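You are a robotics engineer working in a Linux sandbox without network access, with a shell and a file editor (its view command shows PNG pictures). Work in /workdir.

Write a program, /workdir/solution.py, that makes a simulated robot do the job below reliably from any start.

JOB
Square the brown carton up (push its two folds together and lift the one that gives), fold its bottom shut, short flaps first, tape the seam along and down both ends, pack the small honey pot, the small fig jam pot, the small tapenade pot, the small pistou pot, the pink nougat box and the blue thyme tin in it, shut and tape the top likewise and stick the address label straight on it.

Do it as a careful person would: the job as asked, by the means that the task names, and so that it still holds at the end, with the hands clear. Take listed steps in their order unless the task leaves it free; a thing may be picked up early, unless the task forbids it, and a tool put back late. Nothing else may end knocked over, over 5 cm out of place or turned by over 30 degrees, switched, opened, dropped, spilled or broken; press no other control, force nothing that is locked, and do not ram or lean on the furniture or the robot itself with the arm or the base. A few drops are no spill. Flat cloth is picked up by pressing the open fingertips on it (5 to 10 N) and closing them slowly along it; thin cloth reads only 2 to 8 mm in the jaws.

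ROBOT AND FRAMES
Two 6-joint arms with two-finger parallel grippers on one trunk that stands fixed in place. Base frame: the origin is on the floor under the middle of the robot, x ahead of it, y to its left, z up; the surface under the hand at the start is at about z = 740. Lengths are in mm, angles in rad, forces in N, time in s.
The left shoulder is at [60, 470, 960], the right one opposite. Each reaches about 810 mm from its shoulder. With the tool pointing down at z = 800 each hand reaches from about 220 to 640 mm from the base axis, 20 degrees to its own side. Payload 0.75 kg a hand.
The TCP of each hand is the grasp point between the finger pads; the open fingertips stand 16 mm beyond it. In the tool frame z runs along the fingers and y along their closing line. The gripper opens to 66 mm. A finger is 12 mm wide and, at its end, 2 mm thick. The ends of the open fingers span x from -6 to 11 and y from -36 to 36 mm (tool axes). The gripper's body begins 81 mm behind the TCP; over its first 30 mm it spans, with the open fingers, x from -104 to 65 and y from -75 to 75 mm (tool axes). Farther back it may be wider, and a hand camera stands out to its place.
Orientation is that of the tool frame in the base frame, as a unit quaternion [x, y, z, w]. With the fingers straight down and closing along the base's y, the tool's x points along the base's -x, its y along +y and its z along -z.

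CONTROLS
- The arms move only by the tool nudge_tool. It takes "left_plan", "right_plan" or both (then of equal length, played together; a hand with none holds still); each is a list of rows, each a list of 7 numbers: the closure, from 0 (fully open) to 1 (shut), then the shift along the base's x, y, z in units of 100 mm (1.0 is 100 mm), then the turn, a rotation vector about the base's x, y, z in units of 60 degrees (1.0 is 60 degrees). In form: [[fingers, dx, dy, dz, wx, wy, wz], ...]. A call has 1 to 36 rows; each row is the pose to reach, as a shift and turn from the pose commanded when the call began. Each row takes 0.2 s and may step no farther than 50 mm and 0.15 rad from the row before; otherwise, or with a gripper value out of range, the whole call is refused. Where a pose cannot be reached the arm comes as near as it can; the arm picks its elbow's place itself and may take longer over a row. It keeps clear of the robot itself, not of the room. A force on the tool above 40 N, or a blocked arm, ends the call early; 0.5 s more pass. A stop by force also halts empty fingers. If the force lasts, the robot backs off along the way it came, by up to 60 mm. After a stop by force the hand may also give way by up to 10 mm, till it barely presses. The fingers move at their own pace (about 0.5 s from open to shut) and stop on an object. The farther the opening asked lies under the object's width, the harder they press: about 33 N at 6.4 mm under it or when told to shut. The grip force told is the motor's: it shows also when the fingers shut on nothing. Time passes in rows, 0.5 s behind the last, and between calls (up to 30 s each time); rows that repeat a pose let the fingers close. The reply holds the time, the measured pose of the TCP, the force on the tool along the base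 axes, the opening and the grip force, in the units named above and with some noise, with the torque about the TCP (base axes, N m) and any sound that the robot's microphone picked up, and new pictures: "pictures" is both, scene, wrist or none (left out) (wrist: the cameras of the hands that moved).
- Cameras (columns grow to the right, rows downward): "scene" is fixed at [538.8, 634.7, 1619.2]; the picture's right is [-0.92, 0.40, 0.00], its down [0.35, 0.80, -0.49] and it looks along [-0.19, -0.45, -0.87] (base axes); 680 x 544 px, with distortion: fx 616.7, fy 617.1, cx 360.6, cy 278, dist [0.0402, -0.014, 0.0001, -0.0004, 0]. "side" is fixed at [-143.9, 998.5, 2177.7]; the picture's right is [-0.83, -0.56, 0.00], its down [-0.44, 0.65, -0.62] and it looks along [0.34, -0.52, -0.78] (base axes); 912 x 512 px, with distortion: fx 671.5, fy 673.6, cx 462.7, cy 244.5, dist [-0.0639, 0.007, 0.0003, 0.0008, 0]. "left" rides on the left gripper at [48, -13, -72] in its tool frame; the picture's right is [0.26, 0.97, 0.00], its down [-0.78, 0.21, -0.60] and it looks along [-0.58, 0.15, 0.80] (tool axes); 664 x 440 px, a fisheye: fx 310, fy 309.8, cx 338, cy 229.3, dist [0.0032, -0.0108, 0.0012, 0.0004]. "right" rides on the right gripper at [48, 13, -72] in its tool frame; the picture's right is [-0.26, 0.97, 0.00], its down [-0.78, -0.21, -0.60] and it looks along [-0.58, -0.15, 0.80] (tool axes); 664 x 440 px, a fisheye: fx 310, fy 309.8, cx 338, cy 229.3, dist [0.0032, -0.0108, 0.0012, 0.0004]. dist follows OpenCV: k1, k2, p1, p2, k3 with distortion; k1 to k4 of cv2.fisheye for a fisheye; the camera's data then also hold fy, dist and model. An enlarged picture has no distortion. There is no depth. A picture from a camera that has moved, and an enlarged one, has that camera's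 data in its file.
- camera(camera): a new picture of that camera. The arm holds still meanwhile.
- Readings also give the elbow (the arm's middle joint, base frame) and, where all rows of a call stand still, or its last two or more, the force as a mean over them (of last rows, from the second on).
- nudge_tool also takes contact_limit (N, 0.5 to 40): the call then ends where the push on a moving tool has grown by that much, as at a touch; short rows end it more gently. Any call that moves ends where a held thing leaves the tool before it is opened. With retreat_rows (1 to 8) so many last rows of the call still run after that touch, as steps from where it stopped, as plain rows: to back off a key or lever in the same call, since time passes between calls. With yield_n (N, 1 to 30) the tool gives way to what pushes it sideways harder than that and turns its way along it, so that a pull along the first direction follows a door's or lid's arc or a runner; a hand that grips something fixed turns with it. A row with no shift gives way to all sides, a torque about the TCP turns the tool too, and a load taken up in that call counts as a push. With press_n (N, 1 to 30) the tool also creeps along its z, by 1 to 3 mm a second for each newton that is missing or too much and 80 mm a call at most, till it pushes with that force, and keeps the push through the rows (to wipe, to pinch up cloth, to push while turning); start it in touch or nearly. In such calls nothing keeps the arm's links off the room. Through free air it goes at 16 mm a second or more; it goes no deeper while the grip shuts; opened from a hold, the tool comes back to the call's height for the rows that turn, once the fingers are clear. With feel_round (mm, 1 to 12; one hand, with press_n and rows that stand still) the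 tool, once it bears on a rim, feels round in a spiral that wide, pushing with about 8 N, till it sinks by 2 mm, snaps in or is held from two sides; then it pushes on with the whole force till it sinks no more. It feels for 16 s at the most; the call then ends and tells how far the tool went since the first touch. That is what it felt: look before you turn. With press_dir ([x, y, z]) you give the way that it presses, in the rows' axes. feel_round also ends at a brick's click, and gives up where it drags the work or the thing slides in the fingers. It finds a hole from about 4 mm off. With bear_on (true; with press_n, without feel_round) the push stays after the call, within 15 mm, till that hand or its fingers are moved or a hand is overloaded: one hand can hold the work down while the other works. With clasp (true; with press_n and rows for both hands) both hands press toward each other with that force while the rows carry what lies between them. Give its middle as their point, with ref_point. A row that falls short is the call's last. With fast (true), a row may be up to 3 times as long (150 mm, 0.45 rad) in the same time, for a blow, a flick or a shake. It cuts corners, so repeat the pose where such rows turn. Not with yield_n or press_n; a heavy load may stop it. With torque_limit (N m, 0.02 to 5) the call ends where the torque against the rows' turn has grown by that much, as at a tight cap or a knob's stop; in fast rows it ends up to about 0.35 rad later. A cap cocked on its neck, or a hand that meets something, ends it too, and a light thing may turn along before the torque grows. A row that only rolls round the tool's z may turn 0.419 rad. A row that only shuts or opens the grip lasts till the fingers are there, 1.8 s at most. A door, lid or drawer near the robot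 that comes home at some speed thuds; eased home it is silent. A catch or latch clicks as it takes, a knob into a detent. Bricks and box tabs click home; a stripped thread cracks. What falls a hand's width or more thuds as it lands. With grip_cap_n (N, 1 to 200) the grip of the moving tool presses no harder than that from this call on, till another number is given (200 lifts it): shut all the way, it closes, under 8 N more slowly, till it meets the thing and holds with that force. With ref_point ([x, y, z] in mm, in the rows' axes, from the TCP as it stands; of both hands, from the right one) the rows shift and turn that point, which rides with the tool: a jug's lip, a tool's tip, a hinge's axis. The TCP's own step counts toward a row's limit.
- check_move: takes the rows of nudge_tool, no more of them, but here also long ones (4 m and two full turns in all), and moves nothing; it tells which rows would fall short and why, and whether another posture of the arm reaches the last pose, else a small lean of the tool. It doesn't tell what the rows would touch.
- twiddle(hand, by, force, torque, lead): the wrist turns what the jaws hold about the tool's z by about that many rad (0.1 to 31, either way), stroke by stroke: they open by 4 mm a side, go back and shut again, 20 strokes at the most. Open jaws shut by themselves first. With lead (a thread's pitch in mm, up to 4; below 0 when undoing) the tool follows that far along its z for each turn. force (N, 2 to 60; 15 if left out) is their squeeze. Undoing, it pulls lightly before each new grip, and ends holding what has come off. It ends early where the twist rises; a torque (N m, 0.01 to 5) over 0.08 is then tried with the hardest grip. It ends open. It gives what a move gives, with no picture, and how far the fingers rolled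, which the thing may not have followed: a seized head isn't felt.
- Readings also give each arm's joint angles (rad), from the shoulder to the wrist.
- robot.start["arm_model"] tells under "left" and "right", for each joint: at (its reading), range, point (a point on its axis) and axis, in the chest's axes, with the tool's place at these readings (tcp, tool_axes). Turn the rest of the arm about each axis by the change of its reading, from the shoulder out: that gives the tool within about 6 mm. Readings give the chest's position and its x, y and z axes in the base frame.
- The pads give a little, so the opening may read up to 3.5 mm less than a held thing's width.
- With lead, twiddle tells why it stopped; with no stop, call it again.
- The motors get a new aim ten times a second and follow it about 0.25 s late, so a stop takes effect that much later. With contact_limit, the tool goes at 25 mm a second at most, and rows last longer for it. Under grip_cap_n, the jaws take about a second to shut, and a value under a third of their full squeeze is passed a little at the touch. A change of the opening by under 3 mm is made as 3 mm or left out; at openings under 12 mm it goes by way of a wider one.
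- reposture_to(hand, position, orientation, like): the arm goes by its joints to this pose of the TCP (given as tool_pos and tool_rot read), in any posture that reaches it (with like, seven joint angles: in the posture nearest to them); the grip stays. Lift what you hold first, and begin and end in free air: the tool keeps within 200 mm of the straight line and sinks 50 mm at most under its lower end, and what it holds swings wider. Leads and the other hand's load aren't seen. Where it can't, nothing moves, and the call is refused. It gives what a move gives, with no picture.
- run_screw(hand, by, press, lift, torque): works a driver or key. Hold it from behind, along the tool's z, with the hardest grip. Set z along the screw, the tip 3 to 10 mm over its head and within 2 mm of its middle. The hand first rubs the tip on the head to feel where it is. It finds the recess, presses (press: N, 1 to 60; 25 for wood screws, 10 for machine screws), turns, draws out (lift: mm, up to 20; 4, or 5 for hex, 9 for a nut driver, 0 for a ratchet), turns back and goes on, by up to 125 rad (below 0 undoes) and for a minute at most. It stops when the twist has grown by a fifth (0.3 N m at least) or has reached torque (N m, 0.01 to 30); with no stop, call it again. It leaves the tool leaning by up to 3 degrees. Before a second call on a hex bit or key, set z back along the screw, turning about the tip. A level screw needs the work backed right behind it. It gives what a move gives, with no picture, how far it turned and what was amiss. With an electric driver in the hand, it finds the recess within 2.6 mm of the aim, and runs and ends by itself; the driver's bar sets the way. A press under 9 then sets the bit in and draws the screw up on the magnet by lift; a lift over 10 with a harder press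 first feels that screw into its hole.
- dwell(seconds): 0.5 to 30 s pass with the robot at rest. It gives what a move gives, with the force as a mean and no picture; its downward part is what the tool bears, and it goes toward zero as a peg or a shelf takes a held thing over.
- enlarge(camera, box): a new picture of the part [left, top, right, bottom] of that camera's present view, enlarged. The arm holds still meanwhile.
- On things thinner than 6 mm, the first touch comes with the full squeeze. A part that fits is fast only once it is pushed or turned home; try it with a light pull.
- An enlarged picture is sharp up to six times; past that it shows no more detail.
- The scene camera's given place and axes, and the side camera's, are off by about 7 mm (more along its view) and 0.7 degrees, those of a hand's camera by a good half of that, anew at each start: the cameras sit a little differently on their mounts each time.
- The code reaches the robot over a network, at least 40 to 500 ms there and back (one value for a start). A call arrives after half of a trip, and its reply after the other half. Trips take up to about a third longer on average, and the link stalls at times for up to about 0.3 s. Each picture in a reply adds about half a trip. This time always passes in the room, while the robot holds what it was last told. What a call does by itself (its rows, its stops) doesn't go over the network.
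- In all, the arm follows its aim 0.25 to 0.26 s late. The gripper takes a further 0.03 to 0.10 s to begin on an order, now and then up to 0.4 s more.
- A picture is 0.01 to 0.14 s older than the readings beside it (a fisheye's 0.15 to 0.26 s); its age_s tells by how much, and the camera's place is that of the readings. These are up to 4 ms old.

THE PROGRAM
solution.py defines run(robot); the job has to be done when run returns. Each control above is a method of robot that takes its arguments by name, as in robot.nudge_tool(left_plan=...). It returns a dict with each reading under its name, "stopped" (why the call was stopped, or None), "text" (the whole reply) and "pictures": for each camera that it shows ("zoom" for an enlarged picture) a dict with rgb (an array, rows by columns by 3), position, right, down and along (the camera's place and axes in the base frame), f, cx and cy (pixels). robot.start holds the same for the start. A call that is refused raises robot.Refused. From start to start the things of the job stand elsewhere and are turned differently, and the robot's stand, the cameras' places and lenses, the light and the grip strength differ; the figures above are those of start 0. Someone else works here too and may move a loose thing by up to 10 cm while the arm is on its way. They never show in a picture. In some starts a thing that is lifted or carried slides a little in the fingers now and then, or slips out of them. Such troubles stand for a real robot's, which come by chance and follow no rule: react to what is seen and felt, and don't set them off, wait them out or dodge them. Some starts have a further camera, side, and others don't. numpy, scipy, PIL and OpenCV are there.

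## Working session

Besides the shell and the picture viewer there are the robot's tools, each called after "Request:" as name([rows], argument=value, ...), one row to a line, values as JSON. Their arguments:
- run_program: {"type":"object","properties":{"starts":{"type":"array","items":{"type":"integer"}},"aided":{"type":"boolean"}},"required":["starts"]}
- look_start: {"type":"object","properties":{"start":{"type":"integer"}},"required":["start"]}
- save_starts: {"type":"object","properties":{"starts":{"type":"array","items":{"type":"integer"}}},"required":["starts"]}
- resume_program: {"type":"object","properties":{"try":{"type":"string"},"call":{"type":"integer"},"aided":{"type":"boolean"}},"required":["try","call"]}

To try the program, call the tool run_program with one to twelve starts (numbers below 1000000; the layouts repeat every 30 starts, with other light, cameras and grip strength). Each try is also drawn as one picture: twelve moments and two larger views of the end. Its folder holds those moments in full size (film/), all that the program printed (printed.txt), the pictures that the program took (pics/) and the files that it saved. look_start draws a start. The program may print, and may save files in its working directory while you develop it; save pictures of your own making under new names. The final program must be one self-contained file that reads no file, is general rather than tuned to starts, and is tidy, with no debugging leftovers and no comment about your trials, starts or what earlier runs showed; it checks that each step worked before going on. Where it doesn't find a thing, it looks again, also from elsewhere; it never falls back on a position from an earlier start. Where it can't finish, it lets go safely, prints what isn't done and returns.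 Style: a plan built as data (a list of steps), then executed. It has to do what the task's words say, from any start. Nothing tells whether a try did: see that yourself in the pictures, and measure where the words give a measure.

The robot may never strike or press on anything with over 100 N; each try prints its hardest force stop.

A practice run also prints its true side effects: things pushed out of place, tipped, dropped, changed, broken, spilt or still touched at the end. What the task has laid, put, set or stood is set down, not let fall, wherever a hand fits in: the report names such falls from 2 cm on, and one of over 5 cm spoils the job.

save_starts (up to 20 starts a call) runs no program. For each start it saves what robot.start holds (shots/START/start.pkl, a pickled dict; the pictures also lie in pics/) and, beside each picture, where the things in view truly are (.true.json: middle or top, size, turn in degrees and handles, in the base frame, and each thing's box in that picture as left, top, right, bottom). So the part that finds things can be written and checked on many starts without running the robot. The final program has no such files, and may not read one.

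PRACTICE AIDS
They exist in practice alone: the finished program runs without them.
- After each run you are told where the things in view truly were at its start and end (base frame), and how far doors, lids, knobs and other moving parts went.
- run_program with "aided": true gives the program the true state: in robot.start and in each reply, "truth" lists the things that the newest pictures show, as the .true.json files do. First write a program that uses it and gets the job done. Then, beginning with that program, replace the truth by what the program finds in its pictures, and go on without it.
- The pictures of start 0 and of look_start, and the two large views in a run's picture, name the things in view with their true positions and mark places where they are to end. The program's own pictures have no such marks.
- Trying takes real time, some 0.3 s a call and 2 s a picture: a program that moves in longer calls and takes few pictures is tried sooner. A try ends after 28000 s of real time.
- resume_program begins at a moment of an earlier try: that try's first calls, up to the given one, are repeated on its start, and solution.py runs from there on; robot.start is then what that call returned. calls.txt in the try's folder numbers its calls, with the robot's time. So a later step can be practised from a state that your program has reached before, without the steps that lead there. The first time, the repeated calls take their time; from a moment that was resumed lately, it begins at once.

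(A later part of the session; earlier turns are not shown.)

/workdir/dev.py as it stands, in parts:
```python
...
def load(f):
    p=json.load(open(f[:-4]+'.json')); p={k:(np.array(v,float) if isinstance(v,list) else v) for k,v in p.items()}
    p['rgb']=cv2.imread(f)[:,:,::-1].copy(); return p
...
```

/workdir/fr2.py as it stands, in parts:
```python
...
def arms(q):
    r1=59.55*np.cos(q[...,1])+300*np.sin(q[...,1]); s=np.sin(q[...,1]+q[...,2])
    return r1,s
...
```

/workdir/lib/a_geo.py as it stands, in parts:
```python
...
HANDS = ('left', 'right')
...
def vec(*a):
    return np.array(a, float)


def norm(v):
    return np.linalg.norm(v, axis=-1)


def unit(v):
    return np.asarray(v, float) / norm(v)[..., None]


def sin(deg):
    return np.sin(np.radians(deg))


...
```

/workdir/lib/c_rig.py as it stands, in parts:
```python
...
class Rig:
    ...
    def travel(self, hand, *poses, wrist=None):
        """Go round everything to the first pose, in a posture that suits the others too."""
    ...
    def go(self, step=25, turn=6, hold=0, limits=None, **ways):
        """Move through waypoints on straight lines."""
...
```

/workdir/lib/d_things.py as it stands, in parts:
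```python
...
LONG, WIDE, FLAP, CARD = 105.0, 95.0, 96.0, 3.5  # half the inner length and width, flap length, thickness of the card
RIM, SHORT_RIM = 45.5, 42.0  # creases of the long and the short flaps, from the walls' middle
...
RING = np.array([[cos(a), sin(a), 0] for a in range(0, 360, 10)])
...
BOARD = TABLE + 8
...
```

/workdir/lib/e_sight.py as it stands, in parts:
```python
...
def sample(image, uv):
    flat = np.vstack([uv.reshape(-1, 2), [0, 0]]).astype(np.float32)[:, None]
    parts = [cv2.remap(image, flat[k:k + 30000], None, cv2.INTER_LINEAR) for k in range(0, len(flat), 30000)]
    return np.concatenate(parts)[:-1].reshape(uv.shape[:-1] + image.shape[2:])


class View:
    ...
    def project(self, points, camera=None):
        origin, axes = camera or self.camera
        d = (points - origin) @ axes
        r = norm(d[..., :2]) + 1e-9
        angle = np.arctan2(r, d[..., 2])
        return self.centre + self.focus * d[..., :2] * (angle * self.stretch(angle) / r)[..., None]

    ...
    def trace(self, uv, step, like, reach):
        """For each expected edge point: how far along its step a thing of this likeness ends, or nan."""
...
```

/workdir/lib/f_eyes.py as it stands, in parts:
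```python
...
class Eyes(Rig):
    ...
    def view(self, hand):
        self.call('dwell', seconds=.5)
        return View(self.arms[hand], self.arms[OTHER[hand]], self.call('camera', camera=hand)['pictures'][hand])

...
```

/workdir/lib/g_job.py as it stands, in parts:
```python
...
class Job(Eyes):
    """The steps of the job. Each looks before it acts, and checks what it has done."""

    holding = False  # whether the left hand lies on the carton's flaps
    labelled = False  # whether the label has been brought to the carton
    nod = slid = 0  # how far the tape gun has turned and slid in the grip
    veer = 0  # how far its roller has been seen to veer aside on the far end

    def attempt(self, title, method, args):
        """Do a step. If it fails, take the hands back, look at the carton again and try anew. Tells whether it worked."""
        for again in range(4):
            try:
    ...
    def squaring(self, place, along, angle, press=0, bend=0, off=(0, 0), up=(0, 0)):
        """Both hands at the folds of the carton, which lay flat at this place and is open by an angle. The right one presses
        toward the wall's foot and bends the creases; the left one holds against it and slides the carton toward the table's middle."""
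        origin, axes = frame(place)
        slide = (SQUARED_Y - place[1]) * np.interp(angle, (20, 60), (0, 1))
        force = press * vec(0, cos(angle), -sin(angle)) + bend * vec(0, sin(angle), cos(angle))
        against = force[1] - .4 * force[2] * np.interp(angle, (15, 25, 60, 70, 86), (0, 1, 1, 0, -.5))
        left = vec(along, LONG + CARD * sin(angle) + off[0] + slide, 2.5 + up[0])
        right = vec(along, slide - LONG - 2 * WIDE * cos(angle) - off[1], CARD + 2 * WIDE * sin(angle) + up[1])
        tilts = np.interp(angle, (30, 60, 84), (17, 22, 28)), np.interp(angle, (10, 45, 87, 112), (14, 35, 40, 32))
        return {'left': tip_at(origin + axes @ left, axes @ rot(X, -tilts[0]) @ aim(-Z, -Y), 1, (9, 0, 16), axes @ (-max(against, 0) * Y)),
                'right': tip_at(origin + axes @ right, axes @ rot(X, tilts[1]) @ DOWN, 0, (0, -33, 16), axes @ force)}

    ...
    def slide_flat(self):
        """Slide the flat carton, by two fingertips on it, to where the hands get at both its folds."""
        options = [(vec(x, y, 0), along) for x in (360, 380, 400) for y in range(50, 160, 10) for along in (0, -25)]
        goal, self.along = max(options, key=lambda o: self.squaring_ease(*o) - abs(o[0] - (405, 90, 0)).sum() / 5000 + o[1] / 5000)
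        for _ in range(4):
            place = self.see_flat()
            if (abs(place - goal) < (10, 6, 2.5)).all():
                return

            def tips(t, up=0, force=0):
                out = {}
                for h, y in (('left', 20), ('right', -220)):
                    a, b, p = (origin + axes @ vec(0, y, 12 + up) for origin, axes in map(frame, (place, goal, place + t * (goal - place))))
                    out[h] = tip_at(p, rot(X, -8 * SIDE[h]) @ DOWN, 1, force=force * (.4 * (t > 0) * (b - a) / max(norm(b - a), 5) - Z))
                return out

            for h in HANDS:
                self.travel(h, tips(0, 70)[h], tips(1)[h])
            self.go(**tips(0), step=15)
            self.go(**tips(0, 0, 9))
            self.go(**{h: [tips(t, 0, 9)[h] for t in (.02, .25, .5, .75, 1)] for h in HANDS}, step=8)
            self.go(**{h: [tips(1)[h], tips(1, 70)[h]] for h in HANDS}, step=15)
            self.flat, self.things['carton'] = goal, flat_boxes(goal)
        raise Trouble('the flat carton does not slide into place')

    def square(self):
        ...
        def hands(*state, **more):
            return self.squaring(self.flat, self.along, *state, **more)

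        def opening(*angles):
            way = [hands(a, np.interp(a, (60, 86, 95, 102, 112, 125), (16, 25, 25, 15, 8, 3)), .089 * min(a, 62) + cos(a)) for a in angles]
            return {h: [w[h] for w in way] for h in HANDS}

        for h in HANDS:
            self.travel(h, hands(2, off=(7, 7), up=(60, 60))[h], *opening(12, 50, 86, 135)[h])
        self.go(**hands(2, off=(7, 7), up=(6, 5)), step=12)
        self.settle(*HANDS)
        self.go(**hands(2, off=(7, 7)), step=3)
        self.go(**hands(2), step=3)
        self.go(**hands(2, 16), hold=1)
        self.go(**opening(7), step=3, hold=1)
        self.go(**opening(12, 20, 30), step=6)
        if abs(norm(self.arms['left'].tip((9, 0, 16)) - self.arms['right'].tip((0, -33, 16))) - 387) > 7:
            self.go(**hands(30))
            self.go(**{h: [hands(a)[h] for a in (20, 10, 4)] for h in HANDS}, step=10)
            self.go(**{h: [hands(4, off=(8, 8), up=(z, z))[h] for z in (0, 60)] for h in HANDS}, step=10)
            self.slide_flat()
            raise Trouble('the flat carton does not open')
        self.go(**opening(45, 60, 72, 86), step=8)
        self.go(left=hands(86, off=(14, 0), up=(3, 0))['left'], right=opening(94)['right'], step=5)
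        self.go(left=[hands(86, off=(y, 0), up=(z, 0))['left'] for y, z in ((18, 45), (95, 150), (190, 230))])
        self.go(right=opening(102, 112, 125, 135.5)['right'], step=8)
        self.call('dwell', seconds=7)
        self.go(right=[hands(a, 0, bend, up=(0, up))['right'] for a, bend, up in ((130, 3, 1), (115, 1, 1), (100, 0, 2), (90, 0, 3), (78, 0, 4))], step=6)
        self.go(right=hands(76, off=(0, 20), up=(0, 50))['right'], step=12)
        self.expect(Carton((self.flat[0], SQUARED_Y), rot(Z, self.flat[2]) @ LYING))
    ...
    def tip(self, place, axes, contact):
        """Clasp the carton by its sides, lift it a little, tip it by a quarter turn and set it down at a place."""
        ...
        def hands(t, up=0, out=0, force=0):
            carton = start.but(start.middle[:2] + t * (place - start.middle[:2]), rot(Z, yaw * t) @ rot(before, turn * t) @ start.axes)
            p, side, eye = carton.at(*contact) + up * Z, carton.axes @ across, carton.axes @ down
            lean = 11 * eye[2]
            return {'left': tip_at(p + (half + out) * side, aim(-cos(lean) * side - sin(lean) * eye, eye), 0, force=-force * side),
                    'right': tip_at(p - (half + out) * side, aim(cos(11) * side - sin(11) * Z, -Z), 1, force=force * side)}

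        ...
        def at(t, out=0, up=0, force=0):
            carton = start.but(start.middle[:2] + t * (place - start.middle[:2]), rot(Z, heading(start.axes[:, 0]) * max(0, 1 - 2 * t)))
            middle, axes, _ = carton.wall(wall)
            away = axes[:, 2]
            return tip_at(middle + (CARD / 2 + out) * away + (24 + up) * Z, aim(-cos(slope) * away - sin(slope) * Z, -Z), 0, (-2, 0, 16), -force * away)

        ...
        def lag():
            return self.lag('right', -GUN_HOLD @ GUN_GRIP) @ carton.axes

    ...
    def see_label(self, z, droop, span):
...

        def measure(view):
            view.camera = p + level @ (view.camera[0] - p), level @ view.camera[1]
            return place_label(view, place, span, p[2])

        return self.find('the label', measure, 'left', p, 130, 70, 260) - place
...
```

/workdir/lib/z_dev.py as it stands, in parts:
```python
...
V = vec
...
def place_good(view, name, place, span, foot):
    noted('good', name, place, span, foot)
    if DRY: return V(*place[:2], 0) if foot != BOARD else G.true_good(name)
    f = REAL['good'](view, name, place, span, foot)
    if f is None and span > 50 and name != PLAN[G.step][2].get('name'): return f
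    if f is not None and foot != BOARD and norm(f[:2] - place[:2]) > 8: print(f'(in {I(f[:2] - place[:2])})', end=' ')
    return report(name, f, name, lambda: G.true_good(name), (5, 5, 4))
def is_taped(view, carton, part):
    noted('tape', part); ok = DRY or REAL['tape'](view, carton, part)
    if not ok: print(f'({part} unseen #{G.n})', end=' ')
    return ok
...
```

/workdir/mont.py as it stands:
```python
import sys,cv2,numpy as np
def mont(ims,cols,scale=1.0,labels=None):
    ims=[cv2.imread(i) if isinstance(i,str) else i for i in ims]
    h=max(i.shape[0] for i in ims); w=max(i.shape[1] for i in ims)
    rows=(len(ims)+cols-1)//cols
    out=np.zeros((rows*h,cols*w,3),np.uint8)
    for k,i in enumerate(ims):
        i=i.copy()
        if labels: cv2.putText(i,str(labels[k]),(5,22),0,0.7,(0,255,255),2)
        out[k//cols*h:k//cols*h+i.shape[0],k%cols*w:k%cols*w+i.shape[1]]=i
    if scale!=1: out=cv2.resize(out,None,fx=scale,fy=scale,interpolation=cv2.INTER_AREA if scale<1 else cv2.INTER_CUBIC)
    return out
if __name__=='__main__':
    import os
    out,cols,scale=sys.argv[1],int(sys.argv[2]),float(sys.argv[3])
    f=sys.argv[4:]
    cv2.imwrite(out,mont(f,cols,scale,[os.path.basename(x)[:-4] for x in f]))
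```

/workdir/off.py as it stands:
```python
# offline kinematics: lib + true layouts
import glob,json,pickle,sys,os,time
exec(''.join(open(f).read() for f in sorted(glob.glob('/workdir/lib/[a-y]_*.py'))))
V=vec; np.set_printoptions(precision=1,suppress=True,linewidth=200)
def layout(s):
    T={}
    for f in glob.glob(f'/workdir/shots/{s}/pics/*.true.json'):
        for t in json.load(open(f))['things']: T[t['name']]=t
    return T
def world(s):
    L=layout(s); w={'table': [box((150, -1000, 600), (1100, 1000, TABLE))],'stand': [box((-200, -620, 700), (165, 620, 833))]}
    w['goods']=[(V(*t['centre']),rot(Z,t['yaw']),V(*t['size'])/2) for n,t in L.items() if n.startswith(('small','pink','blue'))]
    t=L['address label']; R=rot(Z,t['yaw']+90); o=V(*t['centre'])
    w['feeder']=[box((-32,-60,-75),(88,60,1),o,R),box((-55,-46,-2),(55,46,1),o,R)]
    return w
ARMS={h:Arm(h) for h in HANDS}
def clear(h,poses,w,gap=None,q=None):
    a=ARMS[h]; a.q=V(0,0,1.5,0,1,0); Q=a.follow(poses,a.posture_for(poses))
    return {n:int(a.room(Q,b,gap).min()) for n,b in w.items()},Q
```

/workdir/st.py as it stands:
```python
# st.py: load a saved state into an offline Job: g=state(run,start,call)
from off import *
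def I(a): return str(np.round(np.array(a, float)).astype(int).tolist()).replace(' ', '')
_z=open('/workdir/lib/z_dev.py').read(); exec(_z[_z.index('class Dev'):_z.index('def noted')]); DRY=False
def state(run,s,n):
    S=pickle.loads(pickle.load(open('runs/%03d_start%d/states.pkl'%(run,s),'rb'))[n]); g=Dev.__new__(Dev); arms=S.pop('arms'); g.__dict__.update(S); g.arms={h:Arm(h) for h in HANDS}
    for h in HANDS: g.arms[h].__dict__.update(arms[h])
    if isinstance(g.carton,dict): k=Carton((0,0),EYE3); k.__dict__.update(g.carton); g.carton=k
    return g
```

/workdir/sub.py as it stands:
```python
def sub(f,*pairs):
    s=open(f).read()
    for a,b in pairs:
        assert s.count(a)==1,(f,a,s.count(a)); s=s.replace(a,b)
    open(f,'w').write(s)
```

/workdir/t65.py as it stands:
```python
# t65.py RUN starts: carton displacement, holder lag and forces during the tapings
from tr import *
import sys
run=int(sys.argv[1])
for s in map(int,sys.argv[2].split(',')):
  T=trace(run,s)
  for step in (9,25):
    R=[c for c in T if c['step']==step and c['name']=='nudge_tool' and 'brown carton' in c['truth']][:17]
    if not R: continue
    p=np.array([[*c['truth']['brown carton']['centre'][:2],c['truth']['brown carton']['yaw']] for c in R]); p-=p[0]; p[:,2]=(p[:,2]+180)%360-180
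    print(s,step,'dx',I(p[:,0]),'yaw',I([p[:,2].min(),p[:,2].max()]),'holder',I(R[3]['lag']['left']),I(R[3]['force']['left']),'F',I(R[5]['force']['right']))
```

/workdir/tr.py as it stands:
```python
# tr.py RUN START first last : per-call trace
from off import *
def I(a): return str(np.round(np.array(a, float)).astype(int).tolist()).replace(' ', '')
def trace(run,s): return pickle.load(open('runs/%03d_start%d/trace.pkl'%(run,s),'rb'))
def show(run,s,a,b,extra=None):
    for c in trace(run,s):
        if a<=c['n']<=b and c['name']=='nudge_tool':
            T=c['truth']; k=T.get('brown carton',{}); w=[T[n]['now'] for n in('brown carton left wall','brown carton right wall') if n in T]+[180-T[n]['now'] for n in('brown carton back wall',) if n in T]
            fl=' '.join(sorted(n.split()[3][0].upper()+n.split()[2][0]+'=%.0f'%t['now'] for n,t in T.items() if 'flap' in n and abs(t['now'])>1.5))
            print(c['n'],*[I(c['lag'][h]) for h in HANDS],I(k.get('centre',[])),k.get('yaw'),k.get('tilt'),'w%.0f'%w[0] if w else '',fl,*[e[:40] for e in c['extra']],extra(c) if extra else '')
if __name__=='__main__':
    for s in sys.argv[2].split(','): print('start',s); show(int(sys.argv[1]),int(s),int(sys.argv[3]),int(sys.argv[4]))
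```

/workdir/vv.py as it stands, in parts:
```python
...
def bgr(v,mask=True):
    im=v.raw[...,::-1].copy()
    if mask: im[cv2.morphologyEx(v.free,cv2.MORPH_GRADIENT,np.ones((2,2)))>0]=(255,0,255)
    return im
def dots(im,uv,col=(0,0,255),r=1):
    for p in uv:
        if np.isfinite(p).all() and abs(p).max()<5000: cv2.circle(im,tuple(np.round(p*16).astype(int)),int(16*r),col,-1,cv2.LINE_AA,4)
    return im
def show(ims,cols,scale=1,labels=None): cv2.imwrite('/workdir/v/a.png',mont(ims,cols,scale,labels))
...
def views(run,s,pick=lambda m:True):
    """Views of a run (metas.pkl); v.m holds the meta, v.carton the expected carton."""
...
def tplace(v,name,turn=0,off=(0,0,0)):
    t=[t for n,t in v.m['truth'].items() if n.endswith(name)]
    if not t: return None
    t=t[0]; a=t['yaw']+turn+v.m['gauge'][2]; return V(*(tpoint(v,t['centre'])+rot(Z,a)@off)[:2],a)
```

```bash
cd /workdir && export OMP_NUM_THREADS=1 && cat > t69.py <<'E'
from st import *
for d in sorted(glob.glob('runs/08[13]_start*')):
    T=pickle.load(open(d+'/trace.pkl','rb')); B=[t for t in T if t['step']==3 and t['name']=='nudge_tool']
    k=[i for i,t in enumerate(B) if t['pose']['right'][0][2]<790][0]
    print(d[5:],*[I(t['lag']['left'])+I(t['lag']['right']) for t in B[k+4:k+10]])
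E
python3 t69.py; cat > t70.py <<'E'
from vv import *
vs=views(83,7,lambda m:m['step']==16); ims=[]
for v in vs:
    im=bgr(v,False)
    for a in v.m.get('asked',[]):
        if a[0]=='good':
            f=place_good(v,*a[1:]); print(v.n,a[1],None if f is None else I(f),'%.2f'%place_good.score, I(tplace(v,a[1])) if tplace(v,a[1]) is not None else '')
            if f is not None: cv2.putText(im,a[1][:3],tuple(v.project(V(*f[:2],a[4]+42)[None])[0].astype(int)),0,.6,(0,0,255),2)
    ims.append(im)
show(ims[:4],2,.9)
E
python3 t70.py
```

```text
081_start16 [2,0,1][6,2,0] [3,-1,1][10,2,2] [7,-1,2][4,2,1] [3,-2,3][2,-1,-2] [1,0,0][2,-1,-1] [2,-1,-1][2,0,-1]
081_start2 [2,2,1][6,3,1] [3,2,1][8,2,2] [5,2,1][3,4,2] [3,-1,3][2,-2,-2] [-1,-1,0][3,-3,-1] [1,0,-2][2,-2,-1]
081_start28 [6,0,1][4,0,1] [9,-1,1][6,0,0] [11,0,1][3,0,-1] [5,-1,4][3,-3,0] [0,-3,0][3,-1,0] [1,-2,0][3,0,0]
081_start34 [2,1,1][6,2,1] [2,0,1][8,2,1] [3,-1,1][3,2,1] [2,-2,3][2,-1,-2] [1,0,0][2,-2,-1] [0,0,-1][2,-1,-1]
081_start53 [2,1,1][5,3,1] [3,0,1][8,2,3] [5,0,0][3,3,2] [4,-1,3][2,-4,-3] [2,0,1][3,-4,-2] [1,0,0][2,-3,-2]
081_start6 [6,3,1][5,3,1] [7,2,1][7,4,2] [7,1,1][3,3,1] [5,1,3][2,-2,-1] [1,0,0][2,-2,0] [2,2,-2][2,-1,0]
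083_start12 [3,-1,1][6,1,0] [4,-1,1][8,1,1] [10,0,0][6,3,2] [5,-1,2][1,-1,-1] [4,-2,0][1,-1,-1] [1,0,1][1,-1,-1]
083_start16 [4,0,1][6,2,0] [4,0,1][10,2,2] [7,-1,2][2,2,1] [3,-2,3][1,-1,-2] [1,1,0][1,-1,-1] [2,-1,0][0,0,-2]
083_start2 [3,2,1][5,2,0] [3,2,2][8,2,2] [6,1,1][4,4,3] [3,-2,3][3,-2,-1] [1,-1,0][3,-3,-1] [1,1,-1][3,-2,-1]
083_start53 [-1,-14,4][1,22,7] [-1,-14,4][3,23,12] [3,9,0][-7,17,2] [1,-4,2][-15,-4,-31] [2,0,1][-13,-9,-37] [1,2,0][-13,-8,-36]
083_start6 [5,2,1][5,3,1] [5,2,1][8,3,2] [7,2,1][3,4,1] [3,-1,3][2,-2,0] [-1,0,0][2,-1,0] [2,3,-2][2,0,0]
083_start7 [7,0,1][6,1,0] [8,0,1][8,1,0] [11,0,2][4,3,2] [4,0,3][3,-1,-1] [2,-1,0][3,-1,-1] [2,1,0][3,-1,-1]
296 fig jam pot [502,322,0] 0.78 [502,324,-87]
296 tapenade pot None 0.33 [416,408,-87]
296 pistou pot [420,318,0] 0.92 [420,320,-87]
296 nougat box [334,403,3] 0.87 [334,404,-87]
296 thyme tin [338,314,3] 0.84 [338,316,-87]
301 fig jam pot None 0.00 [487,380,-86]
311 fig jam pot [487,379,0] 0.80 [487,380,-86]
311 tapenade pot [486,305,0] 0.62 [416,408,-87]
311 pistou pot [420,319,0] 0.91 [420,320,-87]
311 nougat box [333,403,3] 0.86 [334,404,-87]
311 thyme tin [338,315,3] 0.82 [338,316,-87]
316 fig jam pot [488,378,0] 0.83 [487,380,-86]
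328 fig jam pot [466,110,0] 0.90 [464,111,-125]
```

View /workdir/v/a.png

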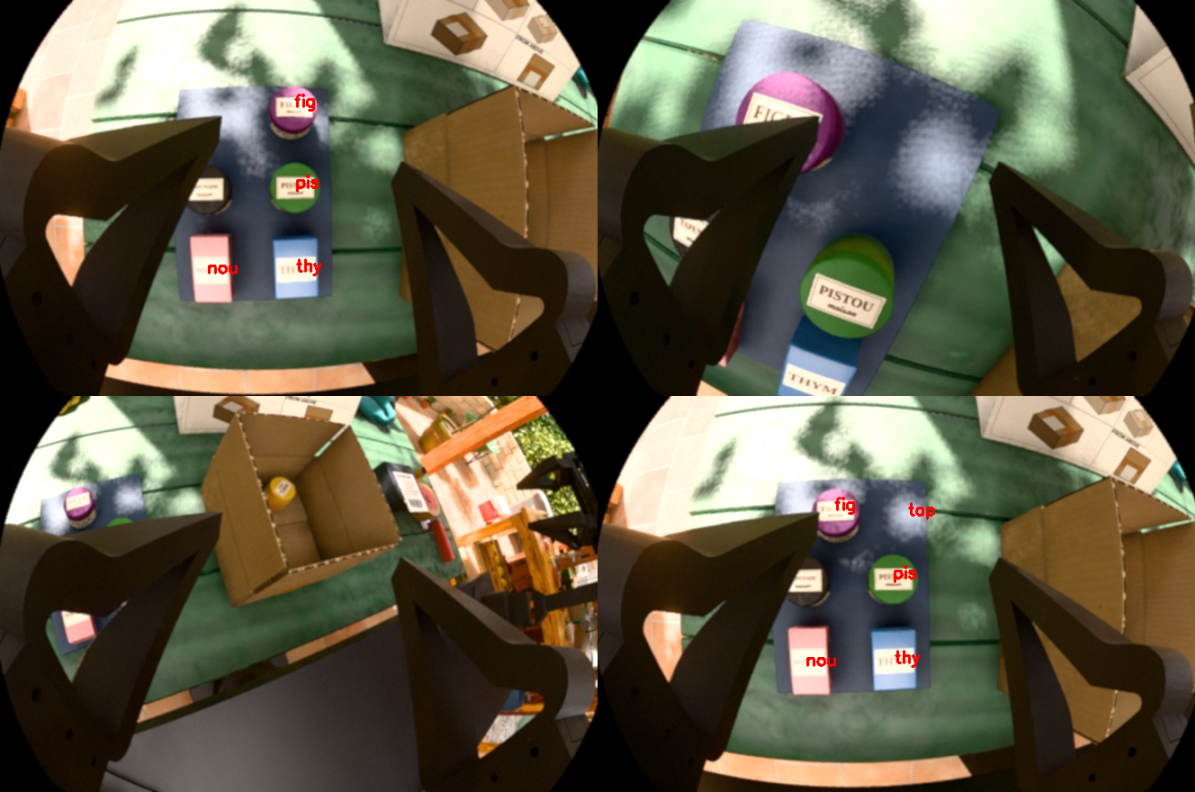

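```bash
cd /workdir && export OMP_NUM_THREADS=1 && cat > /tmp/p.py <<'E'
import sys; sys.path.insert(0,'/workdir')
from sub import sub
sub('lib/g_job.py',
("    holding = False  #","    level = 0  # how much higher than expected the right hand has felt the flat carton\n    holding = False  #"),
("CARD + 2 * WIDE * sin(angle) + up[1])","CARD - .4 + 2 * WIDE * sin(angle) + up[1] + self.level)"),
("            self.go(**tips(0, 0, 9))\n","            self.go(**tips(0, 0, 9))\n            self.level = np.clip(self.lag('right')[2], -2.5, 2.5)\n"),
("""        for h in HANDS:
            self.travel(h, hands(2, off=(7, 7), up=(60, 60))""","""        def in_folds():
            return sum(norm(self.lag(h)[1:]) for h in HANDS) < 10

        for h in HANDS:
            self.travel(h, hands(2, off=(7, 7), up=(60, 60))"""),
("""        self.go(**opening(7), step=3, hold=1)
        self.go(**opening(12, 20, 30), step=6)
        if abs(norm(self.arms['left'].tip((9, 0, 16)) - self.arms['right'].tip((0, -33, 16))) - 387) > 7:
            self.go(**hands(30))
            self.go(**{h: [hands(a)[h] for a in (20, 10, 4)] for h in HANDS}, step=10)
            self.go(**{h: [hands(4, off=(8, 8), up=(z, z))[h] for z in (0, 60)] for h in HANDS}, step=10)
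            self.slide_flat()
""","""        caught = in_folds()
        if caught:
            self.go(**opening(7), step=3, hold=1)
            self.go(**opening(12, 20, 30), step=6)
        if not in_folds():
            back = [hands(a) for a in (30, 20, 10) * caught] + [hands(4), hands(4, off=(8, 8)), hands(4, off=(8, 8), up=(60, 60))]
            self.go(**{h: [w[h] for w in back] for h in HANDS}, step=10)
            self.slide_flat()
            self.level += 1 if caught else -1.5
"""))
sub('lib/f_eyes.py',
("""        def measure(view):
            seen = {other: place_good(view, other, self.goods.get(other, place), 120 if other in self.goods else 200, BOARD)
                    for other in GOODS if other not in self.packed}
""","""        def hidden(view, other):
            return sample(view.free, view.project(25 * RING + vec(*self.goods[other][:2], BOARD + GOODS[other][2]))).min() < .5

        def measure(view):
            known = [other for other in self.goods if other != name]
            seen = {other: place_good(view, other, self.goods.get(other, place), 120 if other in known else 200, BOARD)
                    for other in GOODS if other not in self.packed and not (other in known and hidden(view, other))}
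"""))
E
python3 /tmp/p.py; sed -i 's/back = \[hands(a) for a in (30, 20, 10) \* caught\]/back = [hands(a) for a in (30, 20, 10) if caught]/' lib/g_job.py; cat lib/e_sight.py | sed -n 1,172p
cat > t71.py <<'E'
# goods: span 200 on all saved views of the pack steps
from vv import *
import time
for run,S in ((83,(2,6,7,12,16)),(81,(28,34,53))):
  for s in S:
    o=[]
    for v in views(run,s,lambda m:15<=m['step']<=20):
        for a in v.m.get('asked',[])[:1]:
            if a[0]=='good' and a[3]>50 and a[4]==BOARD:
                t0=time.time(); f=place_good(v,a[1],a[2],200,BOARD); t=tplace(v,a[1])
                o.append(a[1][:3]+('-' if f is None else I((f-t)[:2]) if t is not None else '?')+'%.2f'%place_good.score)
    print(s,*o,'%.1fs'%(time.time()-t0))
E
python3 t71.py
```

```text
# ---------------------------------------------------------------- pictures from the hands' cameras

def cast(origin, rays, boxes):
    """How far each ray goes until it meets one of the boxes."""
    best = np.full(len(rays), np.inf)
    for middle, axes, half in boxes:
        o, d = (origin - middle) @ axes, rays @ axes + 1e-9
        a, b = (-half - o) / d, (half - o) / d
        enter, leave = np.minimum(a, b).max(1), np.maximum(a, b).min(1)
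        best = np.where((enter < leave) & (enter > 0), np.minimum(enter, best), best)
    return best


def sample(image, uv):
    flat = np.vstack([uv.reshape(-1, 2), [0, 0]]).astype(np.float32)[:, None]
    parts = [cv2.remap(image, flat[k:k + 30000], None, cv2.INTER_LINEAR) for k in range(0, len(flat), 30000)]
    return np.concatenate(parts)[:-1].reshape(uv.shape[:-1] + image.shape[2:])


class View:
    """A fisheye picture, the joint readings that go with it, and which of its pixels the robot does not hide."""

    def __init__(self, arm, other, picture):
        self.arm, self.q = arm, arm.q
        p, R = arm.read_pose(arm.q)
        self.mount = R.T @ (picture['position'] - p), R.T @ np.array([picture[k] for k in ('right', 'down', 'along')]).T
        self.focus, self.centre, self.dist = vec(picture['f'], picture['fy']), vec(picture['cx'], picture['cy']), picture['dist']
        self.rgb = cv2.GaussianBlur(picture['rgb'].astype(np.float32), (0, 0), .7)
        self.camera = self.pose()
        rows, columns = self.rgb.shape[:2]
        uv = np.stack(np.meshgrid(np.arange(1.5, columns, 4), np.arange(1.5, rows, 4)), -1)
        p, R = arm.pose()
        fingers = [(p + R @ c, R, half + 1.5) for name, (c, _, half) in hand_boxes(arm.side, arm.gap).items() if 'finger' in name]
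        rays = self.rays(uv.reshape(-1, 2))
        own, others = (np.isfinite(cast(self.camera[0], rays, boxes)).reshape(uv.shape[:2]) for boxes in (fingers, other.boxes()))
        own &= cv2.erode(self.rgb.max(-1), np.ones((7, 7)))[2::4, 2::4] < 100
        hidden = own | others | (norm(uv - self.centre) > 1.04 * self.focus[0])
        self.free = cv2.resize(np.float32(~hidden), (columns, rows), interpolation=cv2.INTER_NEAREST)

    def pose(self, errors=None):
        e = self.arm.errors if errors is None else errors
        p, R = self.arm.pose(self.q, e)
        return p + R @ (self.mount[0] + e[12:15]), R @ expm(np.radians(e[15:18])) @ self.mount[1]

    def stretch(self, angle):
        return 1 + sum(k * np.minimum(angle, 1.3) ** (2 * n + 2) for n, k in enumerate(self.dist))

    def project(self, points, camera=None):
        origin, axes = camera or self.camera
        d = (points - origin) @ axes
        r = norm(d[..., :2]) + 1e-9
        angle = np.arctan2(r, d[..., 2])
        return self.centre + self.focus * d[..., :2] * (angle * self.stretch(angle) / r)[..., None]

    def rays(self, uv):
        xy = (uv - self.centre) / self.focus
        r = angle = norm(xy) + 1e-9
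        for _ in range(5):
            angle = r / self.stretch(angle)
        return np.column_stack([xy * (np.sin(angle) / r)[:, None], np.cos(angle)]) @ self.camera[1].T

    def across(self, points, along, out):
        """Where edge points lie in the picture, and the unit steps across their edges there, toward out."""
        uv = self.project(points)
        step = unit(self.project(points + along) - uv)[:, ::-1] * [1, -1]
        return uv, step * np.sign(((self.project(points + out) - uv) * step).sum(1))[:, None]

    def trace(self, uv, step, like, reach):
        """For each expected edge point: how far along its step a thing of this likeness ends, or nan."""
        s = np.arange(-reach - 4, reach + 5)
        line = uv[:, None] + step[:, None] * s[:, None]
        rgb, free = sample(self.rgb, line), sample(self.free, line) > .99
        alike = like(rgb)
        change = np.pad(norm(rgb[:, 2:] - rgb[:, :-2]), ((0, 0), (1, 1)))
        inside, outside = (alike[:, :-8] + alike[:, 1:-7]) / 2, (alike[:, 8:] + alike[:, 7:-1]) / 2
        strength = change[:, 4:-4] * inside * np.clip(1.05 + 2 / reach - outside, 0, 1) * free[:, :-8] * free[:, 8:]
        best, rows = (strength * (1 - .4 * (s[4:-4] / reach) ** 2)).argmax(1), np.arange(len(uv))
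        near = best[:, None] + 4 + np.arange(-2, 3)
        weight = change[rows[:, None], near] ** 3 + 1e-6
        return np.where(strength[rows, best] > 12, (weight * s[near]).sum(1) / weight.sum(1), np.nan)


class Match:
    """Edges that were expected in a view, and where they were found."""

    def __init__(self, view, edges, like, reach):
        uv, step = view.across(*edges)
        off = view.trace(uv, step, like, reach)
        self.view, self.used, self.count = view, np.isfinite(off), (sample(view.free, uv - 5 * step) * sample(view.free, uv + 5 * step) > .9).sum()
        self.step, self.found = step[self.used], (uv + step * off[:, None])[self.used]
        self.hits = (abs(off[self.used]) < 1.5).sum()
        self.share = self.hits / max(self.count, 30)

    def misfit(self, points, camera=None):
        return ((self.view.project(points[self.used], camera) - self.found) * self.step).sum(1)


def ramp(x, low, high):
    return np.clip((x - low) / (high - low), 0, 1)


def tints(rgb):
    """Red over green and green over blue as shares of the brightness, and the brightness."""
    r, g, b = np.moveaxis(rgb, -1, 0)
    return (r - g) / (r + g + b + 30), (g - b) / (r + g + b + 30), (r + g + b) / 3


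def brown(rgb):
    warm, yellow, light = tints(rgb)
    return ramp(warm, -.02, 0) * ramp(warm + yellow, .04, .08) * ramp(light, 20, 35)


def hsv(rgb):
    """Hue in degrees from red, saturation, and value."""
    r, g, b = np.moveaxis(rgb, -1, 0)
    return np.degrees(np.arctan2(1.732 * (g - b), 2 * r - g - b)), 1 - (rgb.min(-1) + 2) / (rgb.max(-1) + 2), rgb.max(-1)


def dark(rgb):
    return ramp(rgb.max(-1), 150, 70)


def polygon(corners, step=10, closed=True):
    """Edge points of a level polygon that runs counterclockwise: places, directions along and outward."""
    corners, parts = np.array(corners, float), []
    for a, b in zip(corners, np.roll(corners, -1, 0)[:None if closed else -1]):
        if norm(b - a) > 12:
            t = np.linspace(4, norm(b - a) - 4, int(norm(b - a) / step) + 2)[:, None]
            parts.append(np.stack([a + t * unit(b - a), 0 * t + unit(b - a), 0 * t + np.cross(unit(b - a), Z)]))
    return np.concatenate(parts, 1)


def moved(edges, place):
    """Edges of a thing at a place (x, y, heading)."""
    out = edges @ rot(Z, place[2]).T
    out[0, :, :2] += place[:2]
    return out


def refine(x, spread, measure, reaches, centre=None):
    """Robust Gauss-Newton. measure(x, reach) looks for edges and gives their misfit as a function of x."""
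    x, centre = np.array(x, float), np.array(x if centre is None else centre, float)
    for reach in reaches:
        misfit = measure(x, reach)
        r = misfit(x)
        J = np.array([(misfit(x + d) - r) / .01 for d in np.diag(.01 * spread)]).T
        step = np.zeros(len(x))
        for scale in np.maximum(.7, reach / vec(2, 3, 4, 6, 6, 6)):
            W = J.T / (1 + ((r + J @ step) / scale) ** 2) / (4 + scale ** 2)
            step = -np.linalg.solve(W @ J + np.eye(len(x)), W @ r + (x - centre) / spread)
        x = x + step * spread
    return x


def search(views, edges, like, place, span, width):
    """The place (x, y, heading) within a span of the given one at which a thing's outline best parts its colour from the rest."""
    radius = norm(edges[0, :, :2]).max()
    edges, steps = edges[:, ::edges.shape[1] // 70 + 1], vec(1, 1, np.degrees(1 / radius)) * width * .7
    grid = [np.linspace(-s, s, 2 * int(np.ceil(s / d)) + 1) + p for p, s, d in zip(place, span, steps)]
    shifts = np.stack(np.meshgrid(grid[0], grid[1], 0), -1).reshape(-1, 1, 3)
    scores = np.zeros((len(grid[2]), len(shifts)))
    for view in views:
        blur = width * view.focus[0] / norm(view.camera[0] - vec(*place[:2], edges[0, :, 2].mean())) / 2.5
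        image = cv2.GaussianBlur((like(view.rgb) - .5) * view.free, (0, 0), blur)
        for k, turn in enumerate(grid[2]):
            points, _, out = edges @ rot(Z, turn).T
            for sign in (1, -1):
                scores[k] += sign * sample(image, view.project(points - sign * width * out + shifts)).mean(1) / len(views)
    k, n = np.unravel_index(scores.argmax(), scores.shape)
    return vec(*shifts[n, 0, :2], grid[2][k]), scores[k, n]
2 hon[1,0]0.89 fig[0,1]0.92 tap[1,1]0.91 pis[0,1]0.92 nou[1,1]0.91 thy[1,1]0.94 0.7s
6 hon[0,0]0.89 fig[1,0]0.92 tap[0,0]0.91 pis[0,-1]0.93 nou[0,0]0.90 thy[-1,-1]0.91 0.6s
7 hon[1,-2]0.53 fig[0,-2]0.78 fig[0,-2]0.80 tap[0,-1]0.92 pis[0,-1]0.91 nou[0,-1]0.94 thy[0,-1]0.92 0.6s
12 hon[1,-1]0.92 fig[1,0]0.93 tap[1,0]0.91 pis[1,-1]0.93 nou[2,-1]0.61 thy[2,0]0.76 0.6s
16 hon[-2,-1]0.89 fig[-2,0]0.91 tap[-2,0]0.90 pis[-1,0]0.92 nou[-2,-1]0.91 thy[-1,0]0.94 0.6s
28 hon[-1,0]0.87 fig[-1,-1]0.92 fig[-2,0]0.88 tap[-2,0]0.89 pis[-3,-1]0.90 nou[-2,1]0.95 thy[-3,0]0.94 0.6s
34 hon[2,0]0.92 fig[3,2]0.94 tap[3,0]0.92 pis[3,0]0.94 nou[4,-1]0.95 thy[5,-1]0.94 0.6s
53 hon[0,0]0.93 hon[-1,-1]0.93 fig[-1,-2]0.94 tap[-1,0]0.92 pis[-1,0]0.93 nou[-2,-1]0.92 thy[-2,-1]0.94 0.6s
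```

```bash
cd /workdir && export OMP_NUM_THREADS=1 && cat > t72.py <<'E'
from vv import *
ims=[]
for run,s in ((83,2),(83,7)):
  for v in views(run,s,lambda m:m['tag']=='tape' and m['asked'][0][1]=='far')[:3]:
    c=v.carton; im=bgr(v,True); line=np.array([(LONG+CARD)*X+(RIM-z)*Z+y*Y for z in (8,36) for y in (-47,-24,24,47)])
    dots(im,v.project(c.middle+line@c.axes.T)); ims.append(im)
    print(s,v.n,is_taped(v,c,'far'),'%.2f'%(unit(v.camera[0]-c.at(LONG,0,RIM))@c.axes[:,0]),I(v.camera[0]))
show(ims[:4],2,1)
E
python3 t72.py
```

```text
2 228 None 0.31 [565,133,1012]
2 232 None -0.48 [386,154,969]
2 235 True 0.25 [574,159,1121]
7 228 True 0.32 [572,134,1008]
7 517 True 0.31 [573,153,917]
```

View /workdir/v/a.png

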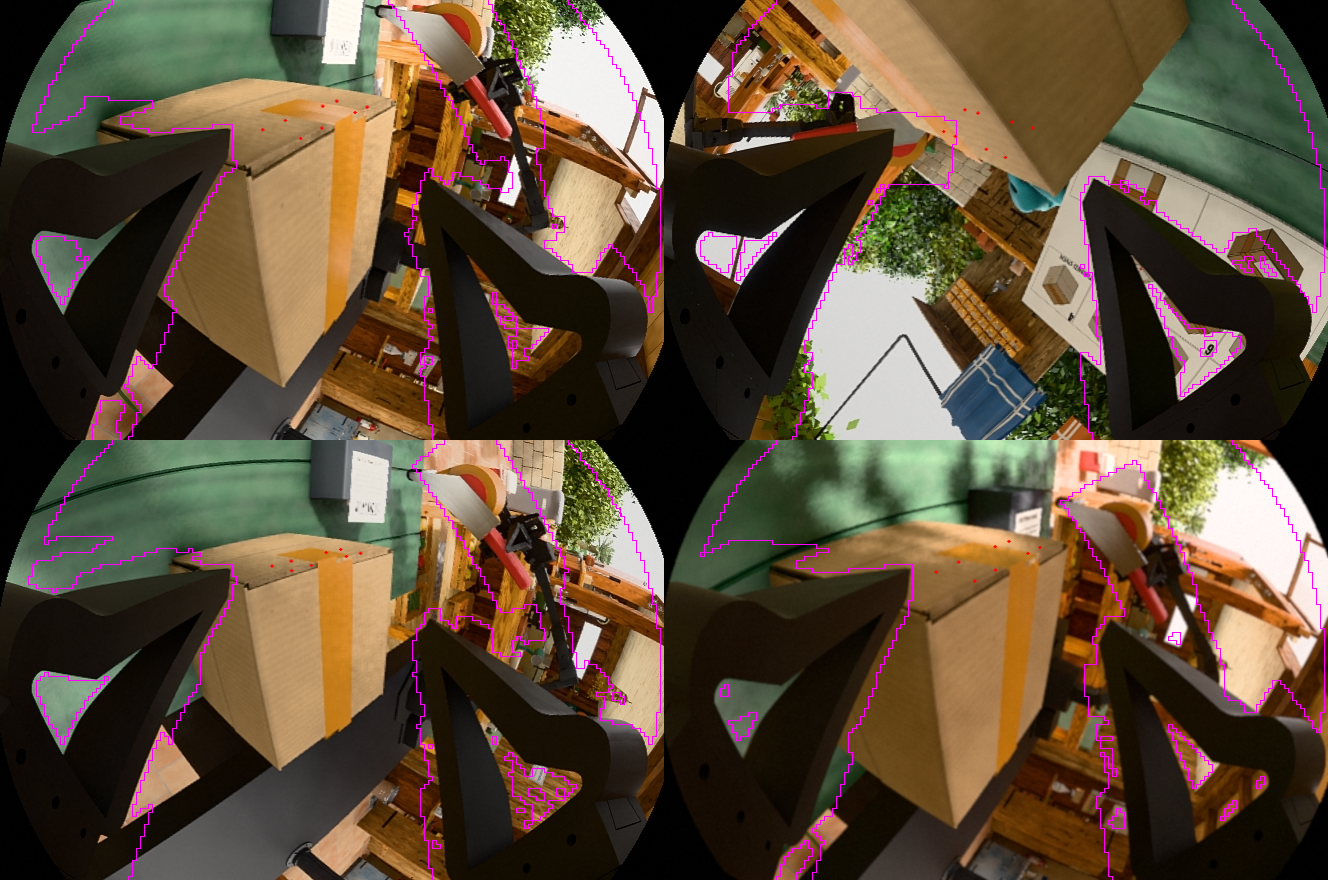

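```bash
cd /workdir && export OMP_NUM_THREADS=1 && python3 t58.py 83 2,16,6,12,7; python3 t65.py 83 2,6,16,12,7; cat t24.py | head -30; python3 t24.py 83 2,16,6,12,7
```

```text
83 2 9 F24 [121,1,-55,16,2]r [120,-1,-55,17,2] [123,3,-19,18,3]r
83 2 25 F24 [121,3,-54,17,2]r [121,1,-55,19,2] [122,4,-18,20,2]r
83 16 9 F32 [122,-8,-55,15,0]r [121,-10,-54,16,1] [122,-9,-17,16,1]r
83 16 25 F33 [121,-10,-58,16,-1]r [123,-10,-57,18,0] [122,-9,-20,18,0]r
83 6 9 F33 [121,-10,-57,15,-5]r [119,-10,-56,16,-4] [122,-9,-22,17,-4]r
83 6 25 F34 [121,-5,-59,16,0]r [123,-7,-58,17,0] [122,-6,-21,18,0]r
83 12 9 F30 [121,-9,-54,15,1]r [120,-10,-54,15,1] [121,-9,-17,16,1]r
83 12 25 F31 [122,-9,-55,16,0]r [122,-8,-54,17,1] [121,-9,-18,18,0]r
83 7 9 F28 [121,-5,-54,15,1]r [122,-7,-54,17,1] [122,-7,-17,18,1]rr
83 7 25 F28 [123,-5,-56,16,1]r [123,-5,-56,18,1] [122,-4,-21,18,1]r
2 9 dx [0,0,0,0,0,0,0,0,0,0,0,-1,0,0,0,0,0] yaw [0,0] holder [8,0,1] [-5,2,25] F [7,-1,-11]
2 25 dx [0,0,0,0,0,0,0,0,0,0,0,0,0,0,0,0,0] yaw [0,0] holder [1,-1,1] [-10,10,26] F [8,2,-11]
6 9 dx [0,0,0,0,0,0,0,0,0,0,0,0,0,0,0,0,0] yaw [0,0] holder [10,7,0] [1,-1,20] F [8,-1,-10]
6 25 dx [0,0,0,0,0,0,0,0,0,0,0,0,0,0,0,0,0] yaw [0,0] holder [3,-1,0] [-6,2,20] F [7,0,-12]
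16 9 dx [0,0,0,0,0,0,0,0,0,0,0,0,0,0,0,0,0] yaw [0,0] holder [9,1,0] [-4,0,25] F [11,1,-11]
16 25 dx [0,0,0,0,0,0,0,0,0,0,0,0,0,0,0,0,0] yaw [0,0] holder [6,-2,1] [-7,3,21] F [8,0,-11]
12 9 dx [0,0,0,0,0,0,0,0,0,0,0,0,0,0,0,0,0] yaw [0,0] holder [8,1,0] [-3,2,25] F [7,-1,-11]
12 25 dx [0,0,0,0,0,0,0,0,0,0,0,0,0,0,0,0,0] yaw [0,0] holder [7,-1,0] [-5,2,20] F [11,2,-11]
# t24.py RUN starts : rectified tape views (near wall | top | far wall), 1 px/mm; first view of each part per taping
from vv import *
run=int(sys.argv[1]); rows=[]
def rect(v,o,a,b,w,h):
    if v is None: return np.zeros((h,w,3),np.uint8)
    g=np.stack(np.meshgrid(np.arange(w)-w/2,np.arange(h)-h/2),-1); return sample(v.raw[...,::-1].astype(np.float32),v.project(o+g[...,:1]*a+g[...,1:]*b)).astype(np.uint8)
for s in map(int,sys.argv[2].split(',')):
    groups=[]
    for v in views(run,s,lambda m:m['tag']=='tape'):
        part=v.m['asked'][0][1]
        if not groups or v.n>groups[-1]['n']+20: groups.append({})
        groups[-1].setdefault(part,v); groups[-1]['n']=v.n
    for P in groups:
        c=P['seam'].carton; A=c.axes; e=LONG+CARD
        im=np.hstack([rect(P.get('near'),c.at(-e,0,RIM+2-48),A[:,2],A[:,1],96,110),rect(P['seam'],c.at(0,0,RIM+2),A[:,0],A[:,1],218,110),rect(P.get('far'),c.at(e,0,RIM+2-48),-A[:,2],A[:,1],96,110)])
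        im[55,::4]=0; im[::4,96-45]=255; im[::4,314+45]=255; cv2.putText(im,P['seam'].name,(100,12),0,.45,(0,0,0)); rows.append(im)
cv2.imwrite('v/a.png',mont(rows,3,1.15))Traceback (most recent call last):
  File "/workdir/t65.py", line 11, in <module>
    print(s,step,'dx',I(p[:,0]),'yaw',I([p[:,2].min(),p[:,2].max()]),'holder',I(R[3]['lag']['left']),I(R[3]['force']['left']),'F',I(R[5]['force']['right']))
                                                                                ~^^^
IndexError: list index out of range
```

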